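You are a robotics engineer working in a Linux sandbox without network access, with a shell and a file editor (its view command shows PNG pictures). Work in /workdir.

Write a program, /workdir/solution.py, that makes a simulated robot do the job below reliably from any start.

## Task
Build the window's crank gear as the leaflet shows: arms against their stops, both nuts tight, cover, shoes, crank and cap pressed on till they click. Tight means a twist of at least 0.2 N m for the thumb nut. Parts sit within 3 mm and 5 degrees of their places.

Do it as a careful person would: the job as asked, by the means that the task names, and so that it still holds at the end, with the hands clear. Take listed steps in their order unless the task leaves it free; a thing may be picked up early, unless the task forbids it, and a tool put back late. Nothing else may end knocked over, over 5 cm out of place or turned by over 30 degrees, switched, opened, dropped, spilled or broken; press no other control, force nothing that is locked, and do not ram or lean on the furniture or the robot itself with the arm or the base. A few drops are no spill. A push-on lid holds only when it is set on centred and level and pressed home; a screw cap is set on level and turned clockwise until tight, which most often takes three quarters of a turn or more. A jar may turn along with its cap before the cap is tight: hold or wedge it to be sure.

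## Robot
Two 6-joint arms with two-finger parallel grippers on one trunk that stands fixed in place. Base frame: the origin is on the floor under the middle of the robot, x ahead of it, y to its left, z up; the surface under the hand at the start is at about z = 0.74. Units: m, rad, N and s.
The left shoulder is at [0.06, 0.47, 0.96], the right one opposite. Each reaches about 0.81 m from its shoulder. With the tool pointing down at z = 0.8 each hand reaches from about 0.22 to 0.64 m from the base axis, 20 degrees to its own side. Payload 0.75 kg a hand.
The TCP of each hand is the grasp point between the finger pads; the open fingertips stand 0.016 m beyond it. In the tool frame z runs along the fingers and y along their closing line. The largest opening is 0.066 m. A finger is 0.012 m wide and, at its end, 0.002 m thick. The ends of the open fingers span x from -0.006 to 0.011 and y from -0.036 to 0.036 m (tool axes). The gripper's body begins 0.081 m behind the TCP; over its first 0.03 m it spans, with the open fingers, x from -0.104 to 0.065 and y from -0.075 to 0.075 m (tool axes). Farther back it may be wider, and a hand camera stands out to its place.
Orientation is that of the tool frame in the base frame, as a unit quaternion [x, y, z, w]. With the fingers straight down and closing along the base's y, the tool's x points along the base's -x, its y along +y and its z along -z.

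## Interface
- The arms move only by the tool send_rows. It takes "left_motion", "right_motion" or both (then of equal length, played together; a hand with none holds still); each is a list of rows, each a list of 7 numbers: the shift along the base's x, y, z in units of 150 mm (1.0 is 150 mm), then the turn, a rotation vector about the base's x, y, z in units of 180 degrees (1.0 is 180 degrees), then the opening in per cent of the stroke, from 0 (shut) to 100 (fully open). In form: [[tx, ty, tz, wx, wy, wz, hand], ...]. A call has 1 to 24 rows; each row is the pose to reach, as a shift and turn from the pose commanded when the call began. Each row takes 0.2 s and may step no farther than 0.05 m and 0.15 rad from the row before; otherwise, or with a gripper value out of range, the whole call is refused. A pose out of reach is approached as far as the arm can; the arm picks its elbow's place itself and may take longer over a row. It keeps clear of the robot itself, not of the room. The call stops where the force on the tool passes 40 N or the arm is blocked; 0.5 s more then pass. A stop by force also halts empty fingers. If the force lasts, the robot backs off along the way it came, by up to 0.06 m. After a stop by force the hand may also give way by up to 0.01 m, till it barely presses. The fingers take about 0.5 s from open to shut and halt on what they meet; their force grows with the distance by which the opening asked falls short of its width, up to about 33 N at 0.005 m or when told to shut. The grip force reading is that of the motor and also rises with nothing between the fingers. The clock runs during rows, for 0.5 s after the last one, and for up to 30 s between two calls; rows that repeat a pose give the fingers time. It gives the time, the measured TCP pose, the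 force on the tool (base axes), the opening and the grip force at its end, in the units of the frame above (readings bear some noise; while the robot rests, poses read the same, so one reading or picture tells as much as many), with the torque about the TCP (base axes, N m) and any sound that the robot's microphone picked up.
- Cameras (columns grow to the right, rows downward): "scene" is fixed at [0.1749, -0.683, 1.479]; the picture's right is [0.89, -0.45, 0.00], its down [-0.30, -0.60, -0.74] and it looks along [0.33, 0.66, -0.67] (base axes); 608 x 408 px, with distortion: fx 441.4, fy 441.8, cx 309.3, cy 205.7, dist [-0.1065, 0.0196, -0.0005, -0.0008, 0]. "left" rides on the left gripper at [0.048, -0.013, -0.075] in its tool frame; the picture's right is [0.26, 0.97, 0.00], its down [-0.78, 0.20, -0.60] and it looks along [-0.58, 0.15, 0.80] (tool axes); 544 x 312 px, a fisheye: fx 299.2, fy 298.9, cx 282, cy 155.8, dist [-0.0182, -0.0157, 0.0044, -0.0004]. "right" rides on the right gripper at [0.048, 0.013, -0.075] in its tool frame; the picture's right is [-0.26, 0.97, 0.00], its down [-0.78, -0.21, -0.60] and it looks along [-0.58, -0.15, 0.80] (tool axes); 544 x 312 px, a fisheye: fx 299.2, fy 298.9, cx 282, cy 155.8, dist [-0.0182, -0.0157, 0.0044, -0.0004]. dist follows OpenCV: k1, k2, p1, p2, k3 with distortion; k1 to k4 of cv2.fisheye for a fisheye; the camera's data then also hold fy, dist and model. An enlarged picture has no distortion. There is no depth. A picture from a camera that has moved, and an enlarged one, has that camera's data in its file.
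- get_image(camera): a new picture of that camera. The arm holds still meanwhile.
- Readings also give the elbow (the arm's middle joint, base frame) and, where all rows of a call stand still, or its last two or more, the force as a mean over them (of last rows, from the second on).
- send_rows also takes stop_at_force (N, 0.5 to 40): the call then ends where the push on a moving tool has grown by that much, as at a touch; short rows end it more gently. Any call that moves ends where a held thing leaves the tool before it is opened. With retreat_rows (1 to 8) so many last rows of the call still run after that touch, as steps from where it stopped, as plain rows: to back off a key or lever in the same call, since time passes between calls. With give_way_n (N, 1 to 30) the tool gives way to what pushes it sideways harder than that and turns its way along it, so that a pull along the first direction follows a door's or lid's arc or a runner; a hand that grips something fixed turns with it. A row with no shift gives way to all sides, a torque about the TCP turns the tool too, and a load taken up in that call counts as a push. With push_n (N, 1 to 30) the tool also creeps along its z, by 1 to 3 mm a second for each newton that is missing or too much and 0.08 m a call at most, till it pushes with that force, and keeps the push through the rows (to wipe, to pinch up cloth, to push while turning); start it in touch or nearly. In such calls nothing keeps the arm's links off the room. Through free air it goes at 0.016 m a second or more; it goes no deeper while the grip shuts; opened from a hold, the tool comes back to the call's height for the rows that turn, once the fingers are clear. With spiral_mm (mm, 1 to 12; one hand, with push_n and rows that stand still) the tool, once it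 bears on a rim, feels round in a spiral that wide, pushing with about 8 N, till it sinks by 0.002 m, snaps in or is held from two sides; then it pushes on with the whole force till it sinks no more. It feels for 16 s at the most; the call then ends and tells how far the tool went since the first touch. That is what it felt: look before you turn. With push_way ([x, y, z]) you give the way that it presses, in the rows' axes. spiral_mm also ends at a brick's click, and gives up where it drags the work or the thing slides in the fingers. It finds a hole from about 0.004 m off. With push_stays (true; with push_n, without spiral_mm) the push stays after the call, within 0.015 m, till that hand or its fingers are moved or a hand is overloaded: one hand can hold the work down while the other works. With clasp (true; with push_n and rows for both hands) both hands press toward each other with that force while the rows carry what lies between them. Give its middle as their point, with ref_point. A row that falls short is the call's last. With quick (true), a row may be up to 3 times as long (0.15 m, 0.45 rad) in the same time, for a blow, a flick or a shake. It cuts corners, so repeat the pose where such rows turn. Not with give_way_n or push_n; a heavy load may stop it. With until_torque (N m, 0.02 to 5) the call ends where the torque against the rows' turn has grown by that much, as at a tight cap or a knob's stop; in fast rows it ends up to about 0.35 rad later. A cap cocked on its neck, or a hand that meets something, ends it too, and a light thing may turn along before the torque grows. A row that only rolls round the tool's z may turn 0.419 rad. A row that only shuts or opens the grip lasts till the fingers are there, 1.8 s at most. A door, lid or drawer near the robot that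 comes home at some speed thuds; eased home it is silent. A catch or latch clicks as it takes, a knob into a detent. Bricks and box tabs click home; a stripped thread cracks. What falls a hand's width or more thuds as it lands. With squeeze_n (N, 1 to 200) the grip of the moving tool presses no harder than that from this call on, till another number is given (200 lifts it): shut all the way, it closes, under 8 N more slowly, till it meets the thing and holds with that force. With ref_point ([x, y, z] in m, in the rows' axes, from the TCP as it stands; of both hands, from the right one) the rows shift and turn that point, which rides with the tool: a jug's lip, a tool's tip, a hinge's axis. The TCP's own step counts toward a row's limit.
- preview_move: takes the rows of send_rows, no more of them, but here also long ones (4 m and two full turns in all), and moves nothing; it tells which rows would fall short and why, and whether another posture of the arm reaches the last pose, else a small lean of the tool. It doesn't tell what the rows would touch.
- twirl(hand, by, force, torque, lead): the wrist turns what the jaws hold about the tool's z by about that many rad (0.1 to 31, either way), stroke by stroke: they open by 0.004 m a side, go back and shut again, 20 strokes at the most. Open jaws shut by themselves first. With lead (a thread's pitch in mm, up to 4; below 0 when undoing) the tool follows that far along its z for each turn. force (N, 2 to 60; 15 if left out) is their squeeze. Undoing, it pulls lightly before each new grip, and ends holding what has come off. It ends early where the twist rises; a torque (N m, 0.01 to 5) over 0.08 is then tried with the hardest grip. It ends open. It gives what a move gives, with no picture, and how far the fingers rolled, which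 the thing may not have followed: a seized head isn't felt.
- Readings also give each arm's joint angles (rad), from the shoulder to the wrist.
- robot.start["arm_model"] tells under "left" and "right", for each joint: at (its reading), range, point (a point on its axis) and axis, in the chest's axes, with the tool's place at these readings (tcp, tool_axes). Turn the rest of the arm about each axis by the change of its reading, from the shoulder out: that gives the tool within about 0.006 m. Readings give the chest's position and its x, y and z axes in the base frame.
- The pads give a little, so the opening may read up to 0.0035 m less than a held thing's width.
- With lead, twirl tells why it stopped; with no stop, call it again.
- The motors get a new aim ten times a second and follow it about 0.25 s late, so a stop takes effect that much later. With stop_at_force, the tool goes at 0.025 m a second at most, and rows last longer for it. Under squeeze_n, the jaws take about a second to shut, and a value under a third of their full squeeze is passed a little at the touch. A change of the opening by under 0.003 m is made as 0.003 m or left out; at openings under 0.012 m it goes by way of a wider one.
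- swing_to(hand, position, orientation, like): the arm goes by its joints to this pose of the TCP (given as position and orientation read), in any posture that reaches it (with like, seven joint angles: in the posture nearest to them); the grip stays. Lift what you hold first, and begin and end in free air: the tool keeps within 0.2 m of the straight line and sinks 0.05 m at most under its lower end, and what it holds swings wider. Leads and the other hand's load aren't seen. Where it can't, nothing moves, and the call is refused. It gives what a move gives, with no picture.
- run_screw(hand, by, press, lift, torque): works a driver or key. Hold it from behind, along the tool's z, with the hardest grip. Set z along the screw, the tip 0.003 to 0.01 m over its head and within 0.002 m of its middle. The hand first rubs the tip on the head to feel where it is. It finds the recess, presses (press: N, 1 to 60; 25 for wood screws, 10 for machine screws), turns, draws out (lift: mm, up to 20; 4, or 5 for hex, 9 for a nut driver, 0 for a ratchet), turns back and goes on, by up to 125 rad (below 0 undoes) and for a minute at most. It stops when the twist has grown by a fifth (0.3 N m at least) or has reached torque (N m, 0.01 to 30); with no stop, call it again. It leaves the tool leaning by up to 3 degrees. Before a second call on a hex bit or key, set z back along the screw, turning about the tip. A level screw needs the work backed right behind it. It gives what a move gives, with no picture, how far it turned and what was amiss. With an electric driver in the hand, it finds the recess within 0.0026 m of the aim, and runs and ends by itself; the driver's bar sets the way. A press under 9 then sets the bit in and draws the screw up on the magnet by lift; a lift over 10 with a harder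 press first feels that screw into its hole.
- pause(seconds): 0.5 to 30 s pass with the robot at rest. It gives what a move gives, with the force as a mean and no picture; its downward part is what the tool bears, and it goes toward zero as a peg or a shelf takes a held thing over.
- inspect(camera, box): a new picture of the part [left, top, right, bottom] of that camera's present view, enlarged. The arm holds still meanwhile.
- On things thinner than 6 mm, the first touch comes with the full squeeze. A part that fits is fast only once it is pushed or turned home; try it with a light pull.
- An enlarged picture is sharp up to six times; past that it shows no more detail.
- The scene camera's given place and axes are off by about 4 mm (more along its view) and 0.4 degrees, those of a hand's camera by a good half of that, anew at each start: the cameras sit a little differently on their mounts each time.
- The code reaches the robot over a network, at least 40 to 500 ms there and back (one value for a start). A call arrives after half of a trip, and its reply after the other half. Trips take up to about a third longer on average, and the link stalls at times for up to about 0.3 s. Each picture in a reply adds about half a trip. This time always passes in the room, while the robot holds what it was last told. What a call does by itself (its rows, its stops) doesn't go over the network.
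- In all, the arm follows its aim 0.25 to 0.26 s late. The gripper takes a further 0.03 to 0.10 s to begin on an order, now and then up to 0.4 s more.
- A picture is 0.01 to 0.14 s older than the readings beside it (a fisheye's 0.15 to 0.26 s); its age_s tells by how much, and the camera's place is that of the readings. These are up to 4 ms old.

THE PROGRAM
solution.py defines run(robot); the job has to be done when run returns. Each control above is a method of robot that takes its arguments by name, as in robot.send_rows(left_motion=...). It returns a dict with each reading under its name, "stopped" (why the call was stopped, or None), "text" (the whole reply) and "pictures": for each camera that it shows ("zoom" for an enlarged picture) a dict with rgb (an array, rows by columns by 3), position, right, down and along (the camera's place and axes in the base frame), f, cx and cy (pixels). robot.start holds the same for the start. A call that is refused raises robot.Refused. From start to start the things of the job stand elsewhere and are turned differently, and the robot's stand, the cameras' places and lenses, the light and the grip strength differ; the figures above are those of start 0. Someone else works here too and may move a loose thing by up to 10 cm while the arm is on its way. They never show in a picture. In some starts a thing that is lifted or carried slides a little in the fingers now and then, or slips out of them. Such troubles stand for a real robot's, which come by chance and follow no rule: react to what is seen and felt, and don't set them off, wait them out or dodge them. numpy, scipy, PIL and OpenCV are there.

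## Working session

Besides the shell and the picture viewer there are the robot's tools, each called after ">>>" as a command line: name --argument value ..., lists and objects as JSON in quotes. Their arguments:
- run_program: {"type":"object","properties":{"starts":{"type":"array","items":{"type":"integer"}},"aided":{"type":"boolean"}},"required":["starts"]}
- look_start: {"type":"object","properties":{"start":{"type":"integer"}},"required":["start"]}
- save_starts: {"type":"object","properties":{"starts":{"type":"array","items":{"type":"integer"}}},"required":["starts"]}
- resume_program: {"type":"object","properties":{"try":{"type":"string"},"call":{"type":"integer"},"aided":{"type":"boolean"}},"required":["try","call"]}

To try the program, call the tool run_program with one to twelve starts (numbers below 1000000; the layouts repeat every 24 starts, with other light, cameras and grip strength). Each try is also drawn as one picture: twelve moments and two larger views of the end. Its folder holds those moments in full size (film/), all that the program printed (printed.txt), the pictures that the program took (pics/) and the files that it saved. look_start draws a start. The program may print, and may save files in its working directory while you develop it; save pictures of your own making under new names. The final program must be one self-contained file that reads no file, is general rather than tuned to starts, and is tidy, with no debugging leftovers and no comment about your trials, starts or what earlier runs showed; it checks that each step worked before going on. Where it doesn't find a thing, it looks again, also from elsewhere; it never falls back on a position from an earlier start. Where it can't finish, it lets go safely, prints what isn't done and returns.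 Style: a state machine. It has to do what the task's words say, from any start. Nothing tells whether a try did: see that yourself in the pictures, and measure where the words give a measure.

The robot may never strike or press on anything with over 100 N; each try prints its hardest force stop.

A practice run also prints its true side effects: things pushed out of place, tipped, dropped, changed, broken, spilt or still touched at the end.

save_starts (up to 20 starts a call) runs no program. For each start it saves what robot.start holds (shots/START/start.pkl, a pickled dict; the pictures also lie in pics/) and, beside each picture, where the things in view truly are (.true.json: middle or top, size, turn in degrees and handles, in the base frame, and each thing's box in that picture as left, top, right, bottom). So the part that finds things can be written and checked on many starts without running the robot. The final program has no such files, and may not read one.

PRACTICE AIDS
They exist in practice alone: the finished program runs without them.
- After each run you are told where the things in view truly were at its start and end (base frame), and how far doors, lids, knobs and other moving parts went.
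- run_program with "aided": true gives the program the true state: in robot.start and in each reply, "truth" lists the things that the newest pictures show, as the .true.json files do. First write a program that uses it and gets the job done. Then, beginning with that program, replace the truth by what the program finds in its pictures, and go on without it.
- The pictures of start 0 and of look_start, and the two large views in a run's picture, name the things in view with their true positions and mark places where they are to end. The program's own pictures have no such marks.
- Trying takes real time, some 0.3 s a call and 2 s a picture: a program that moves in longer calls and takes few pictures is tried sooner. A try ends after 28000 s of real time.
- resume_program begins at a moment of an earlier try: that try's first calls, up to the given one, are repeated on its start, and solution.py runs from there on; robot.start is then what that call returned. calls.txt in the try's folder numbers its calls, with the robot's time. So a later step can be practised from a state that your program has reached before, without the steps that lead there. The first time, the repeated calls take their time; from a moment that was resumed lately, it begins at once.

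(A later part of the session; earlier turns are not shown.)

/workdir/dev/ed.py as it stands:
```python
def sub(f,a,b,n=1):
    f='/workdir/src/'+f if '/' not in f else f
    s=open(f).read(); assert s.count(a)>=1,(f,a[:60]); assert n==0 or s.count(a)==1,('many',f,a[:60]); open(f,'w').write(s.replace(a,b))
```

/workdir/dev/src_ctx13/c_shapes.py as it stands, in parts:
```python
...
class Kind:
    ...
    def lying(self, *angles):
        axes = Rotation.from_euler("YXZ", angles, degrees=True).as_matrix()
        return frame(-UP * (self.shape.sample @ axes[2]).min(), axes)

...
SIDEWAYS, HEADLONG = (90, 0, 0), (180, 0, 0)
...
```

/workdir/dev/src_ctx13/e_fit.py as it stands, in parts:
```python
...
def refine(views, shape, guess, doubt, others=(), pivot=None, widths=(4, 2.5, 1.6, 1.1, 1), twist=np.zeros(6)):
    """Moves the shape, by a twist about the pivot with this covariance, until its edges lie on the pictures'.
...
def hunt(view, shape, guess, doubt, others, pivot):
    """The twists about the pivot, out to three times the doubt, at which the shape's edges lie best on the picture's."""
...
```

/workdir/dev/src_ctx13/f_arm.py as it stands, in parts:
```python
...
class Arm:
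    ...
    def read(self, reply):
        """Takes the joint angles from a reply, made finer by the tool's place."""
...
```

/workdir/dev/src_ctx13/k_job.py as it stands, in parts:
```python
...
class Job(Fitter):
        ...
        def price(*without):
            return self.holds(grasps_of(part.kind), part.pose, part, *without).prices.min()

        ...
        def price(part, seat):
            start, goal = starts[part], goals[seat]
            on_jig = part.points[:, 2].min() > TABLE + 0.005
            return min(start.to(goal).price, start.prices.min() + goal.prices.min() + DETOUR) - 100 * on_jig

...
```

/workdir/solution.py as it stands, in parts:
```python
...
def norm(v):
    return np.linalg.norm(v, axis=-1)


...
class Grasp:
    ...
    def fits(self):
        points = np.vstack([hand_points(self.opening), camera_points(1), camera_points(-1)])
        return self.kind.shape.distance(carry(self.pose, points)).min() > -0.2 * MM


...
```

```bash
cd /workdir; cat src/h_plan.py src/i_cell.py
```

```text
# ---------------------------------------------------------------- choosing grasps

LEANS = (-25, -10, 0, 10, 17, 24, 30, 35, 40, 45, 50)
NEVER = 1e3
DETOUR = 4.5
PINCH, CORNER = TOE - 3 * MM * UP, np.array([9, 0, 16]) * MM        # points between the fingertips


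class Grasp:
    """The tool's pose on a part, the part's width between the fingers, and a price for using it.

    Only a firm grasp is good for fitting the part."""

    def __init__(self, kind, pose, width, play, price, firm=True):
        self.kind, self.pose, self.width, self.price, self.firm = kind, pose, width, price, firm
        self.opening, self.release = min(STROKE, width + 2 * play), min(STROKE, width + 2 * min(play, 0.004))
        self.leeway = np.array([4 if kind in (LEVER, PLATE, COVER) else 1.5, 2.2,
                                1.4 if kind in (LEVER, RING, BEARING) else 2]) * MM
        self.dip = 12 * MM * (kind is COVER)
        self.points = np.vstack([hand_points(width), hand_points(self.opening)[:FINGER_POINTS]])

    def fits(self):
        points = np.vstack([hand_points(self.opening), camera_points(1), camera_points(-1)])
        return self.kind.shape.distance(carry(self.pose, points)).min() > -0.2 * MM


def grasps_at(kind, x, y, floor, width, headings=(0,), play=6, price=0.0, tip=TOE, leans=LEANS, firm=True):
    """Grasps (mm, degrees) that close level through an upright line, with the fingertips just above a floor."""
    found = []
    for heading, lean in itertools.product(np.radians(headings), np.radians(leans)):
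        axes = attitude(heading, lean)
        below = (tip @ axes.T)[2] - (hand_points(0)[:FINGER_POINTS] @ axes.T)[:, 2].min()
        pose = frame(np.array([x, y, floor]) * MM + below * UP - axes @ tip, axes)
        found.append(Grasp(kind, pose, width * MM, play * MM, price, firm))
    return found


def tipping_grasps(kind, point, width, closing=(0, 1, 0), count=24):
    """Grasps (mm) from all round a closing line through a point, by which a part can be tipped over or upright."""
    found = []
    for angle in np.arange(count) * WHOLE / count:
        along = rot(angle * np.array(closing)) @ np.roll(closing, 1)
        axes = np.c_[np.cross(closing, along), closing, along]
        found.append(Grasp(kind, frame(np.array(point) * MM - axes @ PINCH, axes), width * MM, 5 * MM, 2, False))
    return found


def fitting(grasps):
    return [grasp for grasp in grasps if grasp.fits]


@functools.cache
def grasps_of(kind):
    def rounded(floor, middle, width, shallow=(), play=6):
        """Deep grasps, tipping ones, and shallow ones that fetch the part out of a corner."""
        return (grasps_at(kind, 0, 0, floor, width, play=play) + tipping_grasps(kind, (0, 0, middle), width)
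                + [g for z in shallow for g in grasps_at(kind, 0, 0, z, width, [0], 3.5, 6, CORNER, LEANS[6:], False)])

    both, phases = (0, 180), np.arange(0, 45, 7.5)
    return fitting({
        BEARING: lambda: rounded(5, 7, 16, [7.5]),
        BUSHING: lambda: rounded(6, 11, 15, [11]),
        RING: lambda: rounded(0.8, 6, 25.9),
        NUT: lambda: rounded(3.5, 7, 24.9, [9]),
        COLLAR: lambda: rounded(4.5, 7.3, 23.7, [9], 4.5),
        SHOE: lambda: rounded(3, 7, 18, [7.5]),
        CAP: lambda: rounded(1.5, 5.5, 22.2, [5.5]),
        LEVER: lambda: [g for x in (36, 55, 75) for g in grasps_at(kind, x, 0, 4.4, 8, both, 4, (x - 36) / 20)]
        + [g for s in (1, -1) for g in grasps_at(kind, -1.9, -2.3 * s, 2, 46.4, np.add(both, 140.6 * s), 4, 6)]
        + [g for x, s in itertools.product((48, 64, 80), (1, -1))
           for g in tipping_grasps(kind, (x, 0, 2), 21.5 - x / 15.2, (0, s, 0), 48) if g.pose[2, 2] > 0.5],
        SPINDLE: lambda: grasps_at(kind, 0, 0, 36, 9.9, phases)
        + grasps_at(kind, 0, 0, 42, 9.9, [22.5], price=4, leans=(-44, -47, -50, -53))
        + tipping_grasps(kind, (0, 0, 34), 9.9, rot_z(np.pi / 8)[:, 1]),
        PLATE: lambda: grasps_at(kind, 21, -18.4, 7, 37, (90, -90), 4) + grasps_at(kind, 21, -18.4, 7, 6.2, both, price=4),
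        COVER: lambda: [g for x in (-20, 0, 20) for g in grasps_at(kind, x, -11.4, 13, 59, both, price=abs(x) / 20)],
        CRANK: lambda: grasps_at(kind, 0, 0, 2.5, 24, np.add.outer(both, np.arange(-30, 31, 15)).ravel())
        + [g for s in (1, -1) for g in tipping_grasps(kind, (KNOB, 0, 23), 17, (s, 0, 0), 48)
           + tipping_grasps(kind, (30, 0, 4), 7.2, (0, 0, s))],
    }[kind]())


@functools.cache
def presses_of(kind):
    """Poses of the fingertips on top of a part, for pressing it home."""
    floor, width, headings = {SHOE: (14, 0, [0]), CAP: (13.5, 0, [0]), CRANK: (15.2, 13, np.arange(0, 360, 15))}[kind]
    return fitting(grasps_at(kind, 0, 0, floor, width, headings, 0, tip=CORNER))


@functools.cache
def hooks():
    """Poses of the shut fingers with a corner in the hole of a spacer ring."""
    return fitting(g for floor, x, price in ((2.7, 10.3, 0), (4, 7.6, 3))
                   for g in grasps_at(RING, 0, 0, floor, 0, [0], 0, price, np.array([x, 0, 16]) * MM, np.arange(30, 51, 2)))


@functools.cache
def nudges_of(kind):
    """Grasps by which a fitted part can be turned where it is."""
    if kind in (LEVER, CRANK):
        x, floor, width = (ARM_PIN, 6, 5.6) if kind is LEVER else (KNOB, 17, 17)
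        return fitting(grasps_at(kind, x, 0, floor, width, np.arange(0, 360, 15), 5))
    return [grasp for grasp in grasps_of(kind) if grasp.firm]


class Terrain:
    """How high things stand on the table, grown sideways by several margins.

    The boards are the leaning leaflets of this station and of its neighbours."""

    MARGINS = ((1.5, NEVER), (3, 4), (6, 1), (10, 0.3))
    STAND = Shape(Prism(box(-278, -233, 7, 53), 0, 30))
    SLOPE = np.array([(x, y - 3, 1.75 * y) for y in range(0, 130, 2) for x in range(-214, 215, 2)]) * MM

    def __init__(self, jig, board, parts):
        self.jig = jig.pose
        heights = self.relief([carry(jig.pose, self.STAND.cloud), *(part.cloud for part in (jig, *parts))])
        self.floor = np.maximum(cv2.morphologyEx(heights, cv2.MORPH_CLOSE, np.ones((3, 3))), TABLE)
        boards = [board, *(jig.pose @ frame([x, 0.14, 0]) for x in (-0.603, 0.577))]
        heights = np.maximum(heights, self.relief([carry(pose, self.SLOPE) for pose in boards]))
        self.heights = [cv2.dilate(heights, cv2.getStructuringElement(cv2.MORPH_ELLIPSE, (int(2 * margin) | 1,) * 2))
                        for margin, _ in self.MARGINS]
        self.wide = cv2.dilate(self.heights[-1], np.ones((21, 21)))

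    def relief(self, clouds):
        points, heights = np.vstack(clouds), np.zeros(((BENCH[1] - BENCH[0]) / MM).astype(int) + 1, np.float32)
        np.maximum.at(heights, self.cells(points), (points[:, 2] + 0.5 * MM).astype(np.float32))
        return heights

    @staticmethod
    def cells(points):
        spots = ((np.clip(points[..., :2], *BENCH) - BENCH[0]) / MM).astype(int)
        return spots[..., 0], spots[..., 1]

    def walls(self, points):
        """How high the things of the stations on either side may stand at these points."""
        x, y, _ = np.moveaxis(carry(inverse(self.jig), points), -1, 0)
        return TABLE + np.clip(3 * (np.abs(x) - 0.31), 0, np.where(y > -0.125, 0.12, 0.065)) * (y < 0.115)

    def ground(self, points):
        """The heights at which these points can be carried."""
        return np.clip(np.maximum(self.wide[self.cells(points)], self.walls(points)) + 0.016, TABLE + 0.029, TABLE + 0.14)

    def crowding(self, points):
        """A price for how near the points come to things."""
        cells, z = self.cells(points), points[..., 2]
        price = NEVER * ((z.min(-1) < TABLE - 0.5 * MM) | near_body(points))
        for heights, (_, toll) in zip(self.heights, self.MARGINS):
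            price = np.maximum(price, toll * (z < heights[cells]).any(-1))
        depth = np.maximum(self.walls(points) - z, 0).max(-1)
        return price + depth / 0.015 + (depth / 0.025) ** 2

    def cuts(self, lines):
        """Whether something stands in these lines of sight."""
        return (lines[..., 2] < self.heights[-1][self.cells(lines)]).any(-1)

    def clearance(self, points):
        return (points[:, 2] - self.floor[self.cells(points)]).min()

    def levels(self, region):
        """The heights within a region on which something could have come to lie, each with the box round it."""
        (i0, i1), (j0, j1) = self.cells(region)
        floor = self.floor[i0:i1, j0:j1]
        steps = np.ceil((floor - TABLE - 1e-3) / 0.009)
        for step in np.unique(steps[steps > 0]):
            cells = np.argwhere(steps == step)
            if len(cells) > 150:
                yield np.median(floor[steps == step]), BENCH[0] + (np.array([cells.min(0), cells.max(0)]) + [i0, j0]) * MM

    def rooms(self, places, radius):
        """At which of these places a thing of a radius could lie, and at which it could lean against something."""
        around, cells, level = np.ones((2 * int(0.7 * radius / MM) + 1,) * 2), self.cells(places), places[..., 2]
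        low, high = (spread_out(self.floor, around)[cells] - level for spread_out in (cv2.erode, cv2.dilate))
        return (low < 0.005) & (high > -0.005), (low < 0.005) & (high > 0.003) & (high - low > 0.003)

    def settled(self, part, eye):
        """The part as it would come to rest on what is under it, keeping its place as seen from the eye."""
        slopes = np.array(list(itertools.product(np.arange(-0.4, 0.41, 0.025), repeat=2)))
        pose, shape = part.pose, part.kind.shape
        for _ in range(2):
            points, centre = carry(pose, shape.sample), carry(pose, shape.cloud.mean(0))
            lifts = (self.floor[self.cells(points)] - points[:, 2] - slopes @ (points - centre)[:, :2].T).max(1)
            best = np.argmin(lifts + 0.003 * norm(slopes))
            shift = (eye - centre) * lifts[best] / (eye[2] - centre[2])
            pose = frame(centre + shift, rot([slopes[best, 1], -slopes[best, 0], 0])) @ frame(-centre) @ pose
        return Part(part.kind, pose, part.merit)

    def propped(self, part, view, others):
        """The part at the slant at which a picture shows it, whatever holds it up."""
        fit = locate([view], *part.body, level_doubt(0.005, 0.006, 0.17, 0.06), others)
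        points = carry(fit.pose, part.kind.shape.sample)
        lift, sight = max(TABLE - points[:, 2].min(), min(0, -self.clearance(points))), view.pose[:3, 3] - points.mean(0)
        return Part(part.kind, frame(sight * lift / sight[2]) @ fit.pose, fit.poorest)


def strain(q):
    """A price for postures in which the arm moves unevenly or nears a joint's end."""
    price = (np.maximum(1.05 - q[..., 2], 0) / 0.27) ** 2 + (q[..., 3] / 1.3) ** 2 + (q[..., 5] / 2.3) ** 4
    for excess, scale in ((0.75 - q[..., 2], 0.12), (q[..., 2] - 2.2, 0.3), (0.55 - q[..., 4], 0.2), (q[..., 1] - 1.14, 0.04)):
        price += (np.maximum(excess, 0) / scale) ** 2
    return np.where(usable(q), price, NEVER)


def lean_of(tools):
    return np.arctan2(-tools[..., 2, 0], -tools[..., 2, 2])


def tool_prices(arms, tools, grasp, terrain, headroom):
    """For each arm, the price of having the tool at each of these poses and of coming down to it."""
    prices = np.full((len(arms), len(tools)), NEVER)
    down = np.flatnonzero((tools[:, 2, 2] < -0.55) & (np.abs(tools[:, 2, 1]) < 0.45))
    if len(down):
        T, lean = tools[down], lean_of(tools[down])
        above = T + headroom * np.outer([0, 0, 1, 0], [0, 0, 0, 1])
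        prices[:, down] = [np.maximum(strain(arm.joints(T)), 0.6 * strain(arm.joints(above))) for arm in arms]
        prices[:, down] += 0.5 * (((lean - 0.15) / 0.6) ** 2 + (lean < -0.05)) + (np.maximum(lean - 0.6, 0) / 0.17) ** 2
        prices[:, down] += 4 * np.abs(T[:, 2, 1])
    reached = np.flatnonzero(prices.min(0) < NEVER / 2)
    if len(reached):
        axes, places = np.swapaxes(tools[reached, :3, :3], 1, 2), tools[reached, None, :3, 3]
        crowding = terrain.crowding(grasp.points @ axes + places)
        for row, arm in zip(prices, arms):
            sight = np.outer([0.85, 0.7, 0.55, 0.4], arm.mount[:3, 3]) @ axes + places
            row[reached] += np.maximum(crowding, terrain.crowding(arm.camera @ axes + places)) + 3 * terrain.cuts(sight)
    return prices


class Holds:
    """For each arm and grasp, the price of holding a part at a pose, and the best turn of the part for it."""

    def __init__(self, arms, grasps, pose, terrain, headroom=0.04):
        self.arms, self.grasps, posed = arms, grasps, pose @ grasps[0].kind.turns
        prices = np.stack([tool_prices(arms, posed @ g.pose, g, terrain, headroom) + g.price / 2 for g in grasps], 1)
        self.prices, self.poses = prices.min(2), posed[prices.argmin(2)]

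    def to(self, goal, tolls=0):
        """The cheapest carry from this pose to that of other holds."""
        prices = self.prices + goal.prices + tolls
        best = np.unravel_index(prices.argmin(), prices.shape)
        return Move(self.arms[best[0]], self.grasps[best[1]], self.poses[best], goal.poses[best], prices[best])


class Move:
    """One carry: which arm takes the part by which grasp, and the part's pose before and after.

    One that ends on the mat has a rest: the pose in which the part will lie once it is let go."""

    def __init__(self, arm, grasp, start, goal, price):
        self.arm, self.grasp, self.start, self.goal, self.price, self.rest = arm, grasp, start, goal, price, None


def free_spots(kind, way, terrain, shunned):
    """Frames on the mat in front of the jig where a part could be set down this way, away from the shunned places."""
    spots, period = [], kind.period_at(way)
    for x, y, yaw in np.random.default_rng(0).uniform([-0.22, -0.235, 0], [0.22, -0.065, period], (1500, 3)):
        spot = terrain.jig @ frame([x, y, 0], rot_z(yaw)) @ frame(-carry(way, kind.shape.middle) * [1, 1, 0])
        points = carry(spot @ way, kind.shape.sample)
        across, along, _ = carry(inverse(terrain.jig), points).T
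        if (along.min() > -0.255 and np.abs(across).max() < 0.27 and not terrain.heights[-1][terrain.cells(points)].any()
                and all(norm(points - place).min() > 0.09 for place in shunned)):
            spots.append(spot)
            if len(spots) == (60 if period else 30):
                break
    return spots


def route(part, start, goal, terrain, tolls, shunned=()):
    """The first of the carries that take a part from its holds to those of its seat, and the price of them all.

    That carry ends on the mat where the part has to be turned, tipped, handed to the other arm or taken from a shunned place."""
    def stop(spot, landing, rest):
        arrival = Holds(start.arms, start.grasps, spot @ landing, terrain)
        return arrival, arrival if rest is landing else Holds(start.arms, start.grasps, spot @ rest, terrain), spot @ rest

    kind, move = part.kind, start.to(goal, tolls)
    if not shunned and move.price < DETOUR + 1.5:
< truncated lines 280-300 >
...angle in np.arange(16) * WHOLE / 16:
        way, dearest = rot_z(angle)[:, 0], prices(np.eye(4))
        for distance in np.arange(0.006, 0.06, 0.006):
            shift = frame(way * distance)
            dearest = np.maximum(dearest, prices(shift))
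            if dearest.min() > NEVER / 2 or terrain.clearance(carry(shift, ring.points)) < -2 * MM:
                break
            held = Holds(arms, grasps_of(RING), frame(way * (distance - 3 * MM)) @ ring.pose, terrain).prices.min()
            totals = dearest + tolls[..., None] + held + 20 * distance
            arm, hook, turn = np.unravel_index(totals.argmin(), totals.shape)
            moves.append(Move(arms[arm], hooks()[hook], poses[turn], shift @ poses[turn], totals.min()))
    move = min(moves, key=lambda move: move.price)
    move.rest = move.goal
    return move, move.price


# ---------------------------------------------------------------- the leaflet

class Seat:
    """A part's place in the jig (mm, degrees) and how it gets there.

    The part engages at each of its gates above its place, and the fingers can bring it down to drop above it.
    Its guide is the seat of the loose part that it goes onto, with the point on that part at which they first meet.
    It is fast when it needs no more pressing or screwing, and done when it has also been seen in its place."""

    def __init__(self, kind, place, z, gates, drop=0, yaw=0, guide=None):
        self.kind, self.pose = kind, frame(np.array([*place, z]) * MM, rot_z(np.radians(yaw)))
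        self.gates, self.drop, self.guide = np.array(gates) * MM, drop * MM, guide
        self.part, self.fast, self.done, self.presses = None, kind not in (NUT, *SNAPS), False, 0


def mirrored(place):
    return -place[0], place[1]


def leaflet():
    """The seats in the order of the leaflet."""
    pivots, posts, pins = ((p, mirrored(p)) for p in (PIVOT, POST, (PIVOT[0] + ARM_PIN, STOPPED)))
    levers = [Seat(LEVER, pivots[0], 24, [15.5], yaw=0.3), Seat(LEVER, pivots[1], 24, [15.5], yaw=179.7)]
    spindle = Seat(SPINDLE, BORE, 14, [10], yaw=71.5)
    top = (spindle, (0, 0, 72))
    crank = Seat(CRANK, BORE, 74, [12], yaw=29.5, guide=top)
    return [Seat(BEARING, BORE, 12, [10], 5), *(Seat(BUSHING, p, 22, [23.5]) for p in pivots),
            *levers,
            *(Seat(RING, p, 32, [7.5], 1) for p in pivots), spindle,
            Seat(PLATE, (0, 0), 41.2, [44.8, 16.8], guide=top),
            *(Seat(NUT, p, 46, [12]) for p in posts), Seat(COLLAR, BORE, 41, [45, 5], 2, guide=top),
            Seat(COVER, (0, 0), 46, [18], guide=top),
            *(Seat(SHOE, p, 28, [9.3], guide=(lever, (ARM_PIN, 0, 13))) for p, lever in zip(pins, levers)),
            crank,
            Seat(CAP, BORE, 89.2, [5.8], guide=(crank, (0, 0, 21)))]


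# ---------------------------------------------------------------- the work cell

class Cell:
    """The arms, the jig, the leaflet's board and the parts as last seen.

    Phantoms are parts that were not there after all, and upset are the kinds that may have come to lie any way up."""

    def __init__(self, robot):
        self.robot, self.jig, self.board, self.parts, self.phantoms = robot, None, None, [], []
        self.arms = [Arm(robot, side) for side in ("left", "right")]
        self.busy, self.trained, self.upset = None, set(), {CRANK}

    def rest(self):
        if self.busy:
            self.busy.park()
        self.busy = None

    def engage(self, arm):
        """Makes room for this arm, and lets it learn its errors at its first turn."""
        if self.busy is not arm:
            self.rest()
            self.busy = arm
        if arm not in self.trained:
            self.train(arm)

    def bodies(self, *without):
        return [part.body for part in self.parts if part not in without]

    def others(self, *without):
        return [self.jig.body, *self.bodies(*without)]

    def terrain(self, *without):
        return Terrain(self.jig, self.board, [part for part in self.parts if part not in without])

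    def viewpoint(self, arm, ground, place, distance, lean, swing, roll=0.0):
        """Joint readings at which the hand's camera has a place well in view from about this far, or None."""
        heading = np.arctan2(*(place - arm.shoulder[:3, 3])[1::-1]) + swing
        for farther, tilt in itertools.product((0, 0.04, 0.08), sorted(np.arange(-0.4, 0.7, 0.05), key=lambda t: abs(t - lean))):
            axes = attitude(heading, tilt) @ rot_z(roll)
            eye = frame(axes=axes) @ arm.eye()
            q = arm.joints(frame(place - (distance + farther) * unit(eye[:3, 2] + 0.15 * eye[:3, 1]) - eye[:3, 3], axes))
            if usable(q) and 0.7 < q[2] < 2.45:
                points = arm.extent(q)
                if not near_body(points - 0.01) and (points[:, 2] > ground(points)).all():
                    return q
        return None

    def view_from(self, arm, q):
        self.engage(arm)
        arm.travel(q, STROKE)
        return arm.picture()

    def view_of(self, place, distance, lean, swing):
        """A picture of a place by a hand's camera, that of the busy arm if it gets there; or None."""
        for arm in sorted(self.arms, key=lambda a: (a is not self.busy, -a.outward * place[1])):
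            if (q := self.viewpoint(arm, self.terrain().ground, place, distance, lean, swing)) is not None:
                return self.view_from(arm, q)
        return None

    def view_on(self, part):
        """A close picture of a part, from where it is least hidden and from another side than it was found from; or None."""
        ground, middle, points, choices = self.terrain().ground, part.middle, thinned(part.points, 60), []
        for arm, lean, swing in itertools.product(self.arms, (0.2, -0.2), (0, 0.7, -0.7)):
            if (q := self.viewpoint(arm, ground, middle, 0.2 + 0.6 * part.kind.shape.radius, lean, swing)) is not None:
                eye = (arm.tool(q) @ arm.eye())[:3, 3]
                price = screened(points, eye, self.others(part)).mean() + 2 * norm(eye - middle) + 0.1 * (abs(swing) - lean)
                if part.eye is not None:
                    price += max(0, 0.4 - norm(unit(eye - middle) - unit(part.eye - middle)))
                if part.kind in (LEVER, PLATE, COVER) and part.pose[2, 2] < 0.99:
                    price += 3 * max(0, 0.6 - abs(unit(eye - middle) @ part.pose[:3, 2]))
                choices.append((price + 0.5 * (arm is not self.busy), arm, q))
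        return self.view_from(*min(choices, key=lambda choice: choice[0])[1:]) if choices else None

    def train(self, arm):
        """Shows the arm its own fingers, and the jig from several sides."""
        found, ground = 0, self.terrain().ground
        for aside, distance, lean, swing, roll, opening in [(0.02, 0.29, 0.1, 0, 0, 0.066), (0.04, 0.25, 0.3, 0.35, 0, 0.045),
                                                            (0, 0.26, 0.3, -0.4, 0.6, 0.03), (0.03, 0.25, 0.1, 0.1, -0.9, 0.066)]:
            q = self.viewpoint(arm, ground, self.jig.pose[:3, 3] + [0, aside * arm.outward, 0.03], distance, lean, swing, roll)
            if q is not None:
                arm.travel(q, opening)
                view = arm.picture()
                view.blockers = []
                arm.sight(view, finger_edges(arm.width))
                view.blockers = [(finger_shape(arm.width), inverse(arm.eye()))]
                found += arm.sight(view, *self.jig.body, self.bodies()) is not None
        if found < 2:
            raise Setback(f"the {arm.side} hand's camera does not find the jig")
        self.trained.add(arm)

    def overview(self):
        """Enlarged pictures of the whole bench from the scene camera."""
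        whole = View(self.robot.start["pictures"]["scene"])
        x, y = (np.linspace(a + 0.02, b - 0.02, 40) for a, b in BENCH.T)
        pixels = whole.project(np.stack([*np.meshgrid(x, y), np.full((40, 40), TABLE)], -1).reshape(-1, 3))
        pixels = pixels[whole.shows(pixels)]
        size = whole.size / np.clip(1 / (0.55 * MM * whole.scale_at(np.r_[BENCH.mean(0), TABLE])), 2, 6)
        views = []
        for tile in np.unique(((pixels - pixels.min(0)) / (0.9 * size)).astype(int), axis=0):
            low = np.clip(pixels.min(0) + (0.9 * tile - 0.05) * size, 0, whole.size - size)
            reply = self.robot.inspect(camera="scene", box=[int(c) for c in (*low, *(low + size))])
            views.append(View(reply["pictures"]["zoom"]))
        return Plan(views, BENCH)

    def find_jig(self, plan):
        found = recognise(plan, JIG, JIG.rests)
        if not found or found[0].merit < 0.5:
            raise Setback("the jig is not to be seen")
        pose = found[0].pose
        self.jig = Part(JIG, frame([*pose[:2, 3], TABLE], rot_z(yaw_of(pose))))

    def find_board(self):
        """Finds the leaflet's board behind the jig, so as to keep clear of it."""
        view, guess = View(self.robot.get_image(camera="scene")["pictures"]["scene"]), self.jig.pose @ frame([-0.04, 0.14, 0])
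        self.board = locate([view], BOARD, guess, spreads(0.02, 0.055, 0.001, 0.003, 0.003, 0.05), pivot=guess[:3, 3]).pose
        note("board", view, [], at=(inverse(self.jig.pose) @ self.board)[:2, 3])  # dev

    def missing(self, kinds=KINDS):
        return [kind for kind in kinds if sum(part.kind is kind for part in self.parts) < kind.count]

    def at_station(self, part):
        (x, y, _), (u, v, _) = (carry(inverse(pose), part.middle) for pose in (self.jig.pose, self.board))
        side = 0.33 if part.kind.leanings and part.pose[2, 2] < 0.95 else 0.39
        return abs(x) < side and y < 0.25 and (abs(u) > 0.2 or v < 0.01)

    def may_lie(self, part):
        """Whether a loose part could be there: at this station, and not where something else is."""
        return self.at_station(part) and not any(map(part.overlaps, [self.jig, *self.parts]))

    def odd(self, kind, pose):
        """Whether a part lies as it could only after a fall, though none of its kind has been upset."""
        return kind not in self.upset and (pose[2, 2] < 0.95 or pose[2, 3] > TABLE + 0.004)

    def credible(self, found, least=0.45):
        """The finds that could be missing parts, best first."""
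        def merit(part):
            alike = 0.015 if part.kind.period else 0.1
            doubts = (alike * part.resembles(p) + 0.04 * part.overlaps(p) for p in self.phantoms if p.kind is part.kind)
            return part.merit - sum(doubts) - 0.2 * self.odd(part.kind, part.pose)

        kept = []
        for part in sorted(found, key=merit, reverse=True):
            if merit(part) > least and self.missing([part.kind]) and self.may_lie(part) and not any(map(part.overlaps, kept)):
                kept.append(part)
        return kept

    def find_parts(self, plan):
        """Finds missing parts in the scene camera's plan, large ones first. Gives the faint or tipped finds."""
        def lay(part):
            return [part] if self.may_lie(part) else []

        for kinds, ways, least in ((KINDS[:5], 1, 0.55), (KINDS[5:], 1, 0.66), (KINDS, None, np.inf)):
            for part in (self.jig, *self.parts):
                plan.erase(part.cloud)
            found = [part for kind in self.missing(kinds)
                     for part in recognise(plan, kind, kind.rests[:None if kind is CRANK else ways], lay)]
            while clear := self.credible(found, least):
                self.parts.append(clear[0])
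        return self.credible(found, 0.4)

    def review(self, view, place, *without):
        """Finds anew the loose parts near a place that a picture shows well. Gives those that have gone."""
        gone = []
        for part in (p for p in self.parts if not p.seat and p not in without and norm(p.points - place).min() < 0.12):
            others = self.others(part)
            if shown_share([view], part, others) > (0.6 if part.kind in (COVER, PLATE) else 0.8):
                fit = locate([view], *part.body, part.doubt(0.004, 0.04), others)
                note("review", view, [(part.kind, fit.pose)], kind=part.kind.name, score=fit.score, poorest=fit.poorest, twist=fit.twist)  # dev
                if fit.score > 0.55:
                    part.seen_at(fit.pose)
                elif fit.score < 0.44:
                    gone.append(part)
        return gone

    def scan(self, view, place):
        """What may be missing parts in a hand camera's picture of a place: on the table, or on or against what is there."""
        def lay(part):
            clearance = terrain.clearance(part.points)
            ways = [part] * int(clearance < 0.003)
            if clearance < -0.002:
                ways.append(terrain.settled(part, view.pose[:3, 3]))
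            if part.kind.period and part.merit > 0.22 and self.at_station(part):
                ways.append(terrain.propped(part, view, bodies))
            return filter(self.may_lie, ways)

        for part in self.review(view, place):
            self.parts.remove(part)
        terrain, region, bodies, found = self.terrain(), np.clip(place[:2] + [[-0.16], [0.16]], *BENCH), self.others(), []
        known = np.vstack([carry(pose, view.outline(shape, pose, bodies, 3000)[0]) for shape, pose in bodies])
        for level, area in [(TABLE, region), *terrain.levels(region)]:
            plan = Plan([view], area + [[-0.03], [0.03]], level)
            spots = plan.ground[::4, ::4].reshape(-1, 3)
            plan.erase(np.vstack([known, spots[view.hidden(spots, ())]]))
            for kind in self.missing():
                for ways, room in zip((kind.rests, kind.leanings), terrain.rooms(plan.ground, kind.shape.radius)):
                    found += recognise(plan, kind, ways, lay, bodies, room)
            if len(self.credible(found, 0.6)) >= len(self.missing()):
                break
        note("scan", view, [(p.kind, p.pose) for p in self.credible(found, 0.3)[:3]], found=[(p.kind.name, round(float(p.merit), 2)) for p in self.credible(found, 0.3)[:3]])  # dev
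        return self.credible(found)[:4]

    def spot(self, part, view):
        """Takes from a close picture where a loose part lies and which way round. False if it is not there."""
        fits = [locate([view], part.kind.shape, pose, part.doubt(0.005, 0.06), self.others(part)) for pose in part.lookalikes]
        fit = max(fits, key=lambda f: f.evidence * (1.1 if f is fits[0] else 1) * (0.6 if self.odd(part.kind, f.pose) else 1))
        seen = Part(part.kind, fit.pose)
        misfit = colour_misfit([view], seen)
        note("spot", view, [(part.kind, fit.pose)], score=fit.score, poorest=fit.poorest, twist=fit.twist, misfit=misfit, ev=[round(float(f.evidence)) for f in fits], flip=fit is not fits[0])  # dev
        twin = any(p is not part and p.kind is part.kind and seen.overlaps(p) for p in self.parts)
        if fit.score < 0.5 or fit.poorest < 0.66 * fit.score or misfit > 4 or twin:
            return False
        part.seen_at(fit.pose)
        part.eye = None
        return True
```

```bash
cd /workdir; cat dev/t_route.py; sed -n '361p;640p;2201p;2314p' solution.py; cat dev/lint.py | head -40
```

```text
from t_survey import *
for k in map(int,sys.argv[1:]):
    c=cell(k); j=Job(Stub(k)); j.jig,j.parts,j.board=c.jig,c.parts,c.board; t0=time.time(); s=''
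    for _ in range(60):
        if all(x.done for x in j.seats): break
        try: j.pick()
        except Setback as e: s+=f' <{e}>'; j.seat.done=True; continue
        m,p=j.move,j.chosen; j.busy=m.arm; s+=f" {p.kind.name[-4:]}:{m.arm.side[0]}{m.price:.0f}"+('' if m.rest is None else '!' if j.shunned else '>')
        if m.rest is None: j.settle(); j.seat.done=True; p.pose=raised(m.goal,-j.seat.drop)
        else: p.pose=m.rest
    print(k,c.jig.pose[:2,3].round(2),f'{time.time()-t0:.0f}s',s,flush=True)
        self.leanings = [] if period else [self.lying(pitch, 0, 0) for pitch in (30, 60, 122, 150)[:4 if HEADLONG in tipped else 2]]
    fits = [refine(views, shape, guess, doubt, others, pivot, [*(w for w in (9, 6, 4, 2.5) if w < 1.5 * cell), 1.6, 1.1, 1], twist)
        near, dear = [p for p in self.parts if p is not part and not p.seat and norm(p.points - part.middle).min() < 0.15], price()
        parts = min(itertools.permutations(starts), key=lambda order: price(order[0], seats[0]) / 5 + sum(map(price, order, seats)))
import ast,builtins,sys,re,collections
src=open('/workdir/solution.py').read(); t=ast.parse(src)
defined=set(dir(builtins))
for n in ast.walk(t):
    if isinstance(n,(ast.FunctionDef,ast.ClassDef)): defined.add(n.name)
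    elif isinstance(n,ast.Name) and isinstance(n.ctx,ast.Store): defined.add(n.id)
    elif isinstance(n,ast.arg): defined.add(n.arg)
    elif isinstance(n,ast.alias): defined.add((n.asname or n.name).split('.')[0])
    elif isinstance(n,ast.ExceptHandler) and n.name: defined.add(n.name)
print('undefined',{n.id for n in ast.walk(t) if isinstance(n,ast.Name) and n.id not in defined})
words=collections.Counter(re.findall(r'\w+',src))
print('once',[w for w in defined-set(dir(builtins)) if words[w]==1])
attrs={n.attr for n in ast.walk(t) if isinstance(n,ast.Attribute) and isinstance(n.ctx,ast.Store)}|defined
print('attrs',{n.attr for n in ast.walk(t) if isinstance(n,ast.Attribute) and isinstance(n.value,ast.Name) and n.value.id in('self','arm','seat','part','grasp','move','kind','view') and n.attr not in attrs})
print('long',[i+1 for i,l in enumerate(src.splitlines()) if len(l)>130 and not l.endswith('# dev')][:20])
```

```bash
cd /workdir/dev; grep -n -A2 "fits = \[refine" ../src/*.py; cat > a_tmp.py <<'EOF'
from ed import sub
sub('c_shapes.py' if 'self.leanings' in open('../src/c_shapes.py').read() else 'b_solids.py',
"""        self.leanings = [] if period else [self.lying(pitch, 0, 0) for pitch in (30, 60, 122, 150)[:4 if HEADLONG in tipped else 2]]
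""" if False else """        self.leanings = [] if period else [self.lying(pitch, 0, 0) for pitch in (30, 60, 122, 150)[:4 if HEADLONG in tipped else 2]]
""","XX") if False else None
EOF
grep -n -B3 -A3 "self.leanings" ../src/c_shapes.py
```

```text
../src/e_fit.py:97:    fits = [refine(views, shape, guess, doubt, others, pivot, [*(w for w in (9, 6, 4, 2.5) if w < 1.5 * cell), 1.6, 1.1, 1], twist)
../src/e_fit.py-98-            for twist, cell in hunt(views[-1], shape, guess, doubt, others, pivot) or [(np.zeros(6), 3)]]
../src/e_fit.py-99-    return max(fits, key=lambda f: f.score - 0.002 * f.twist @ np.linalg.solve(doubt, f.twist))
60-        self.name, self.shape, self.colour, self.count, self.period = name, shape, np.array(colour), count, period
61-        self.rests = [self.lying(*angles) for angles in [(0, 0, 0), *tipped]]
62-        self.ways = list(zip(self.rests if period else [self.lying(pitch, 0, 0) for pitch in (26, 104, 180)], self.rests))
63:        self.leanings = [] if period else [self.lying(pitch, 0, 0) for pitch in (30, 60, 122, 150)[:4 if HEADLONG in tipped else 2]]
64-        self.turns = np.array([frame(axes=rot_z(a)) for a in np.arange(0, WHOLE - 1e-3, period or WHOLE / 48)])
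65-
66-    def lying(self, *angles):
```

```bash
cd /workdir/dev; cat > a_tmp.py <<'EOF'
from ed import sub
sub('c_shapes.py',"""        self.leanings = [] if period else [self.lying(pitch, 0, 0) for pitch in (30, 60, 122, 150)[:4 if HEADLONG in tipped else 2]]
""","""        slants = () if period else (30, 60, 122, 150) if HEADLONG in tipped else (30, 60)
        self.leanings = [self.lying(pitch, 0, 0) for pitch in slants]
""")
sub('e_fit.py',"""    fits = [refine(views, shape, guess, doubt, others, pivot, [*(w for w in (9, 6, 4, 2.5) if w < 1.5 * cell), 1.6, 1.1, 1], twist)
            for twist, cell in hunt(views[-1], shape, guess, doubt, others, pivot) or [(np.zeros(6), 3)]]
""","""    fits = []
    for twist, cell in hunt(views[-1], shape, guess, doubt, others, pivot) or [(np.zeros(6), 3)]:
        widths = [*(w for w in (9, 6, 4, 2.5) if w < 1.5 * cell), 1.6, 1.1, 1]
        fits.append(refine(views, shape, guess, doubt, others, pivot, widths, twist))
""")
sub('k_job.py',"""        near, dear = [p for p in self.parts if p is not part and not p.seat and norm(p.points - part.middle).min() < 0.15], price()
""","""        near = [p for p in self.parts if p is not part and not p.seat and norm(p.points - part.middle).min() < 0.15]
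        dear = price()
""")
sub('k_job.py',"""        parts = min(itertools.permutations(starts), key=lambda order: price(order[0], seats[0]) / 5 + sum(map(price, order, seats)))
""","""        orders = itertools.permutations(starts)
        parts = min(orders, key=lambda order: price(order[0], seats[0]) / 5 + sum(map(price, order, seats)))
""")
EOF
python a_tmp.py; cd ..; python dev/mk.py final; python dev/lint.py; python dev/mk.py; python dev/lint.py; tail -60 solution.py | head -70
```

```text
2495 lines
undefined set()
once []
attrs set()
long []
2587 lines
undefined set()
once ['os', 'pics', 'persistent_load', '__getattr__', 'persistent_id']
attrs set()
long [2534, 2546, 2552, 2555, 2556, 2562, 2567, 2579, 2580]
def strip(r):
    r = dict(r)
    if r.get('pictures'): r['pictures'] = {k: {a: b for a, b in p.items() if a != 'rgb'} for k, p in r['pictures'].items()}
    return r
class Rec:
    n = 0; pics = 0; clock = 0; truth = None
    def __init__(s, robot): s.robot = robot; s.start = robot.start; s.Refused = robot.Refused; LOG.append(('start', {}, strip(robot.start), 0))
    def __getattr__(s, n):
        f = getattr(s.robot, n)
        def g(**kw):
            r = f(**kw); Rec.n += 1; LOG.append((n, kw, strip(r), Rec.n)); Rec.clock = r.get('clock', Rec.clock)
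            if n not in ('get_image','inspect') and (r.get('stopped') or extra(r)): note('event', text=str(extra(r))[:110])
            return r
        return g
_vi = View.__init__
def _vinit(s, p): _vi(s, p); s.call = Rec.n
View.__init__ = _vinit
def fmt(v):
    if isinstance(v, np.ndarray): return '[' + ' '.join(f'{x:.1f}' for x in v.ravel() * (1e3 if np.abs(v).max(initial=0) < .5 else 1)) + ']'
    if isinstance(v, float): return f'{v*1e3:.1f}m' if abs(v) < .1 else f'{v:.2f}'
    return str(v)
def note(tag, view=None, items=(), **kw):
    line = f'{Rec.n} {Rec.clock:.0f}s {tag} ' + ' '.join(f'{k}={fmt(v)}' for k, v in kw.items() if v is not None)
    with open('notes.txt', 'a') as f: f.write(line + '\n')
    if view is not None: kw.update(call=view.call, cam=view.pose.copy(), q=getattr(view, 'q', None), items=[(k.name, p.copy()) for k, p in items], blockers=[T for _, T in view.blockers])
    LOG.append(('note', kw, tag, Rec.n))
def save(): pickle.dump(LOG, open('log.pkl', 'wb'))
def extra(r): return [l for l in r['text'].splitlines() if not l.startswith(('left_','right_','clock','chest','left joints','right joints','stops so far','truth'))] or None
def all_grasps(): return [g for k in KINDS for g in grasps_of(k)] + [g for k in (SHOE, CRANK, CAP) for g in presses_of(k)] + [g for k in (LEVER, CRANK) for g in nudges_of(k)] + hooks()
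class Freezer(pickle.Pickler):
    def persistent_id(s, o):
        if isinstance(o, Kind): return ('kind', o.name)
        if isinstance(o, Rec): return ('robot', 0)
        if isinstance(o, Grasp): return ('grasp', (o.kind.name, o.pose.tolist(), o.width, o.opening))
        if isinstance(o, type) and globals().get(o.__name__) is o and o.__module__ == Part.__module__: return ('class', o.__name__)
def thaw(blob, robot=None):
    class U(pickle.Unpickler):
        def persistent_load(s, k):
            t, v = k
            if t == 'grasp': return min((g for g in all_grasps() if g.kind.name == v[0]), key=lambda g: np.abs(g.pose - v[1]).sum() + abs(g.width - v[2]) + abs(g.opening - v[3]))
            return robot if t == 'robot' else globals()[v] if t == 'class' else next(k for k in KINDS + [JIG] if k.name == v)
    return U(io.BytesIO(blob)).load()
def checkpoint(job, state):
    b = io.BytesIO(); Freezer(b).dump({k: v for k, v in job.__dict__.items() if k != 'begin'})
    LOG.append(('note', dict(state=state.__name__, blob=b.getvalue()), 'state', Rec.n))
    with open('notes.txt', 'a') as f: f.write(f'{Rec.n} @{state.__name__}\n')
    if state.__name__ == 'pick': save()
RESUME = None
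def devrun(robot):
    try:
        if RESUME:
            run, call, name = RESUME; L = pickle.load(open(f'/workdir/runs/{run}/log.pkl', 'rb')); d = [e[1] for e in L if e[2] == 'state' and e[3] == call and e[1]['state'] == name][0]
            first = dict(L[0][2]); first['pictures'] = {k: dict(p, rgb=np.zeros((408, 608, 3) if k == 'scene' else (312, 544, 3), np.uint8)) for k, p in first['pictures'].items()}
            robot.start = first; Rec.n = call
            job = Job(robot); job.__dict__.update(thaw(d['blob'], robot)); job.begin = getattr(job, name)
        else: job = Job(robot)
        globals()['JOB'] = job
        job.run()
    except Exception: note('EXC', t=traceback.format_exc()); print(traceback.format_exc()[-500:])
    finally: save()
```

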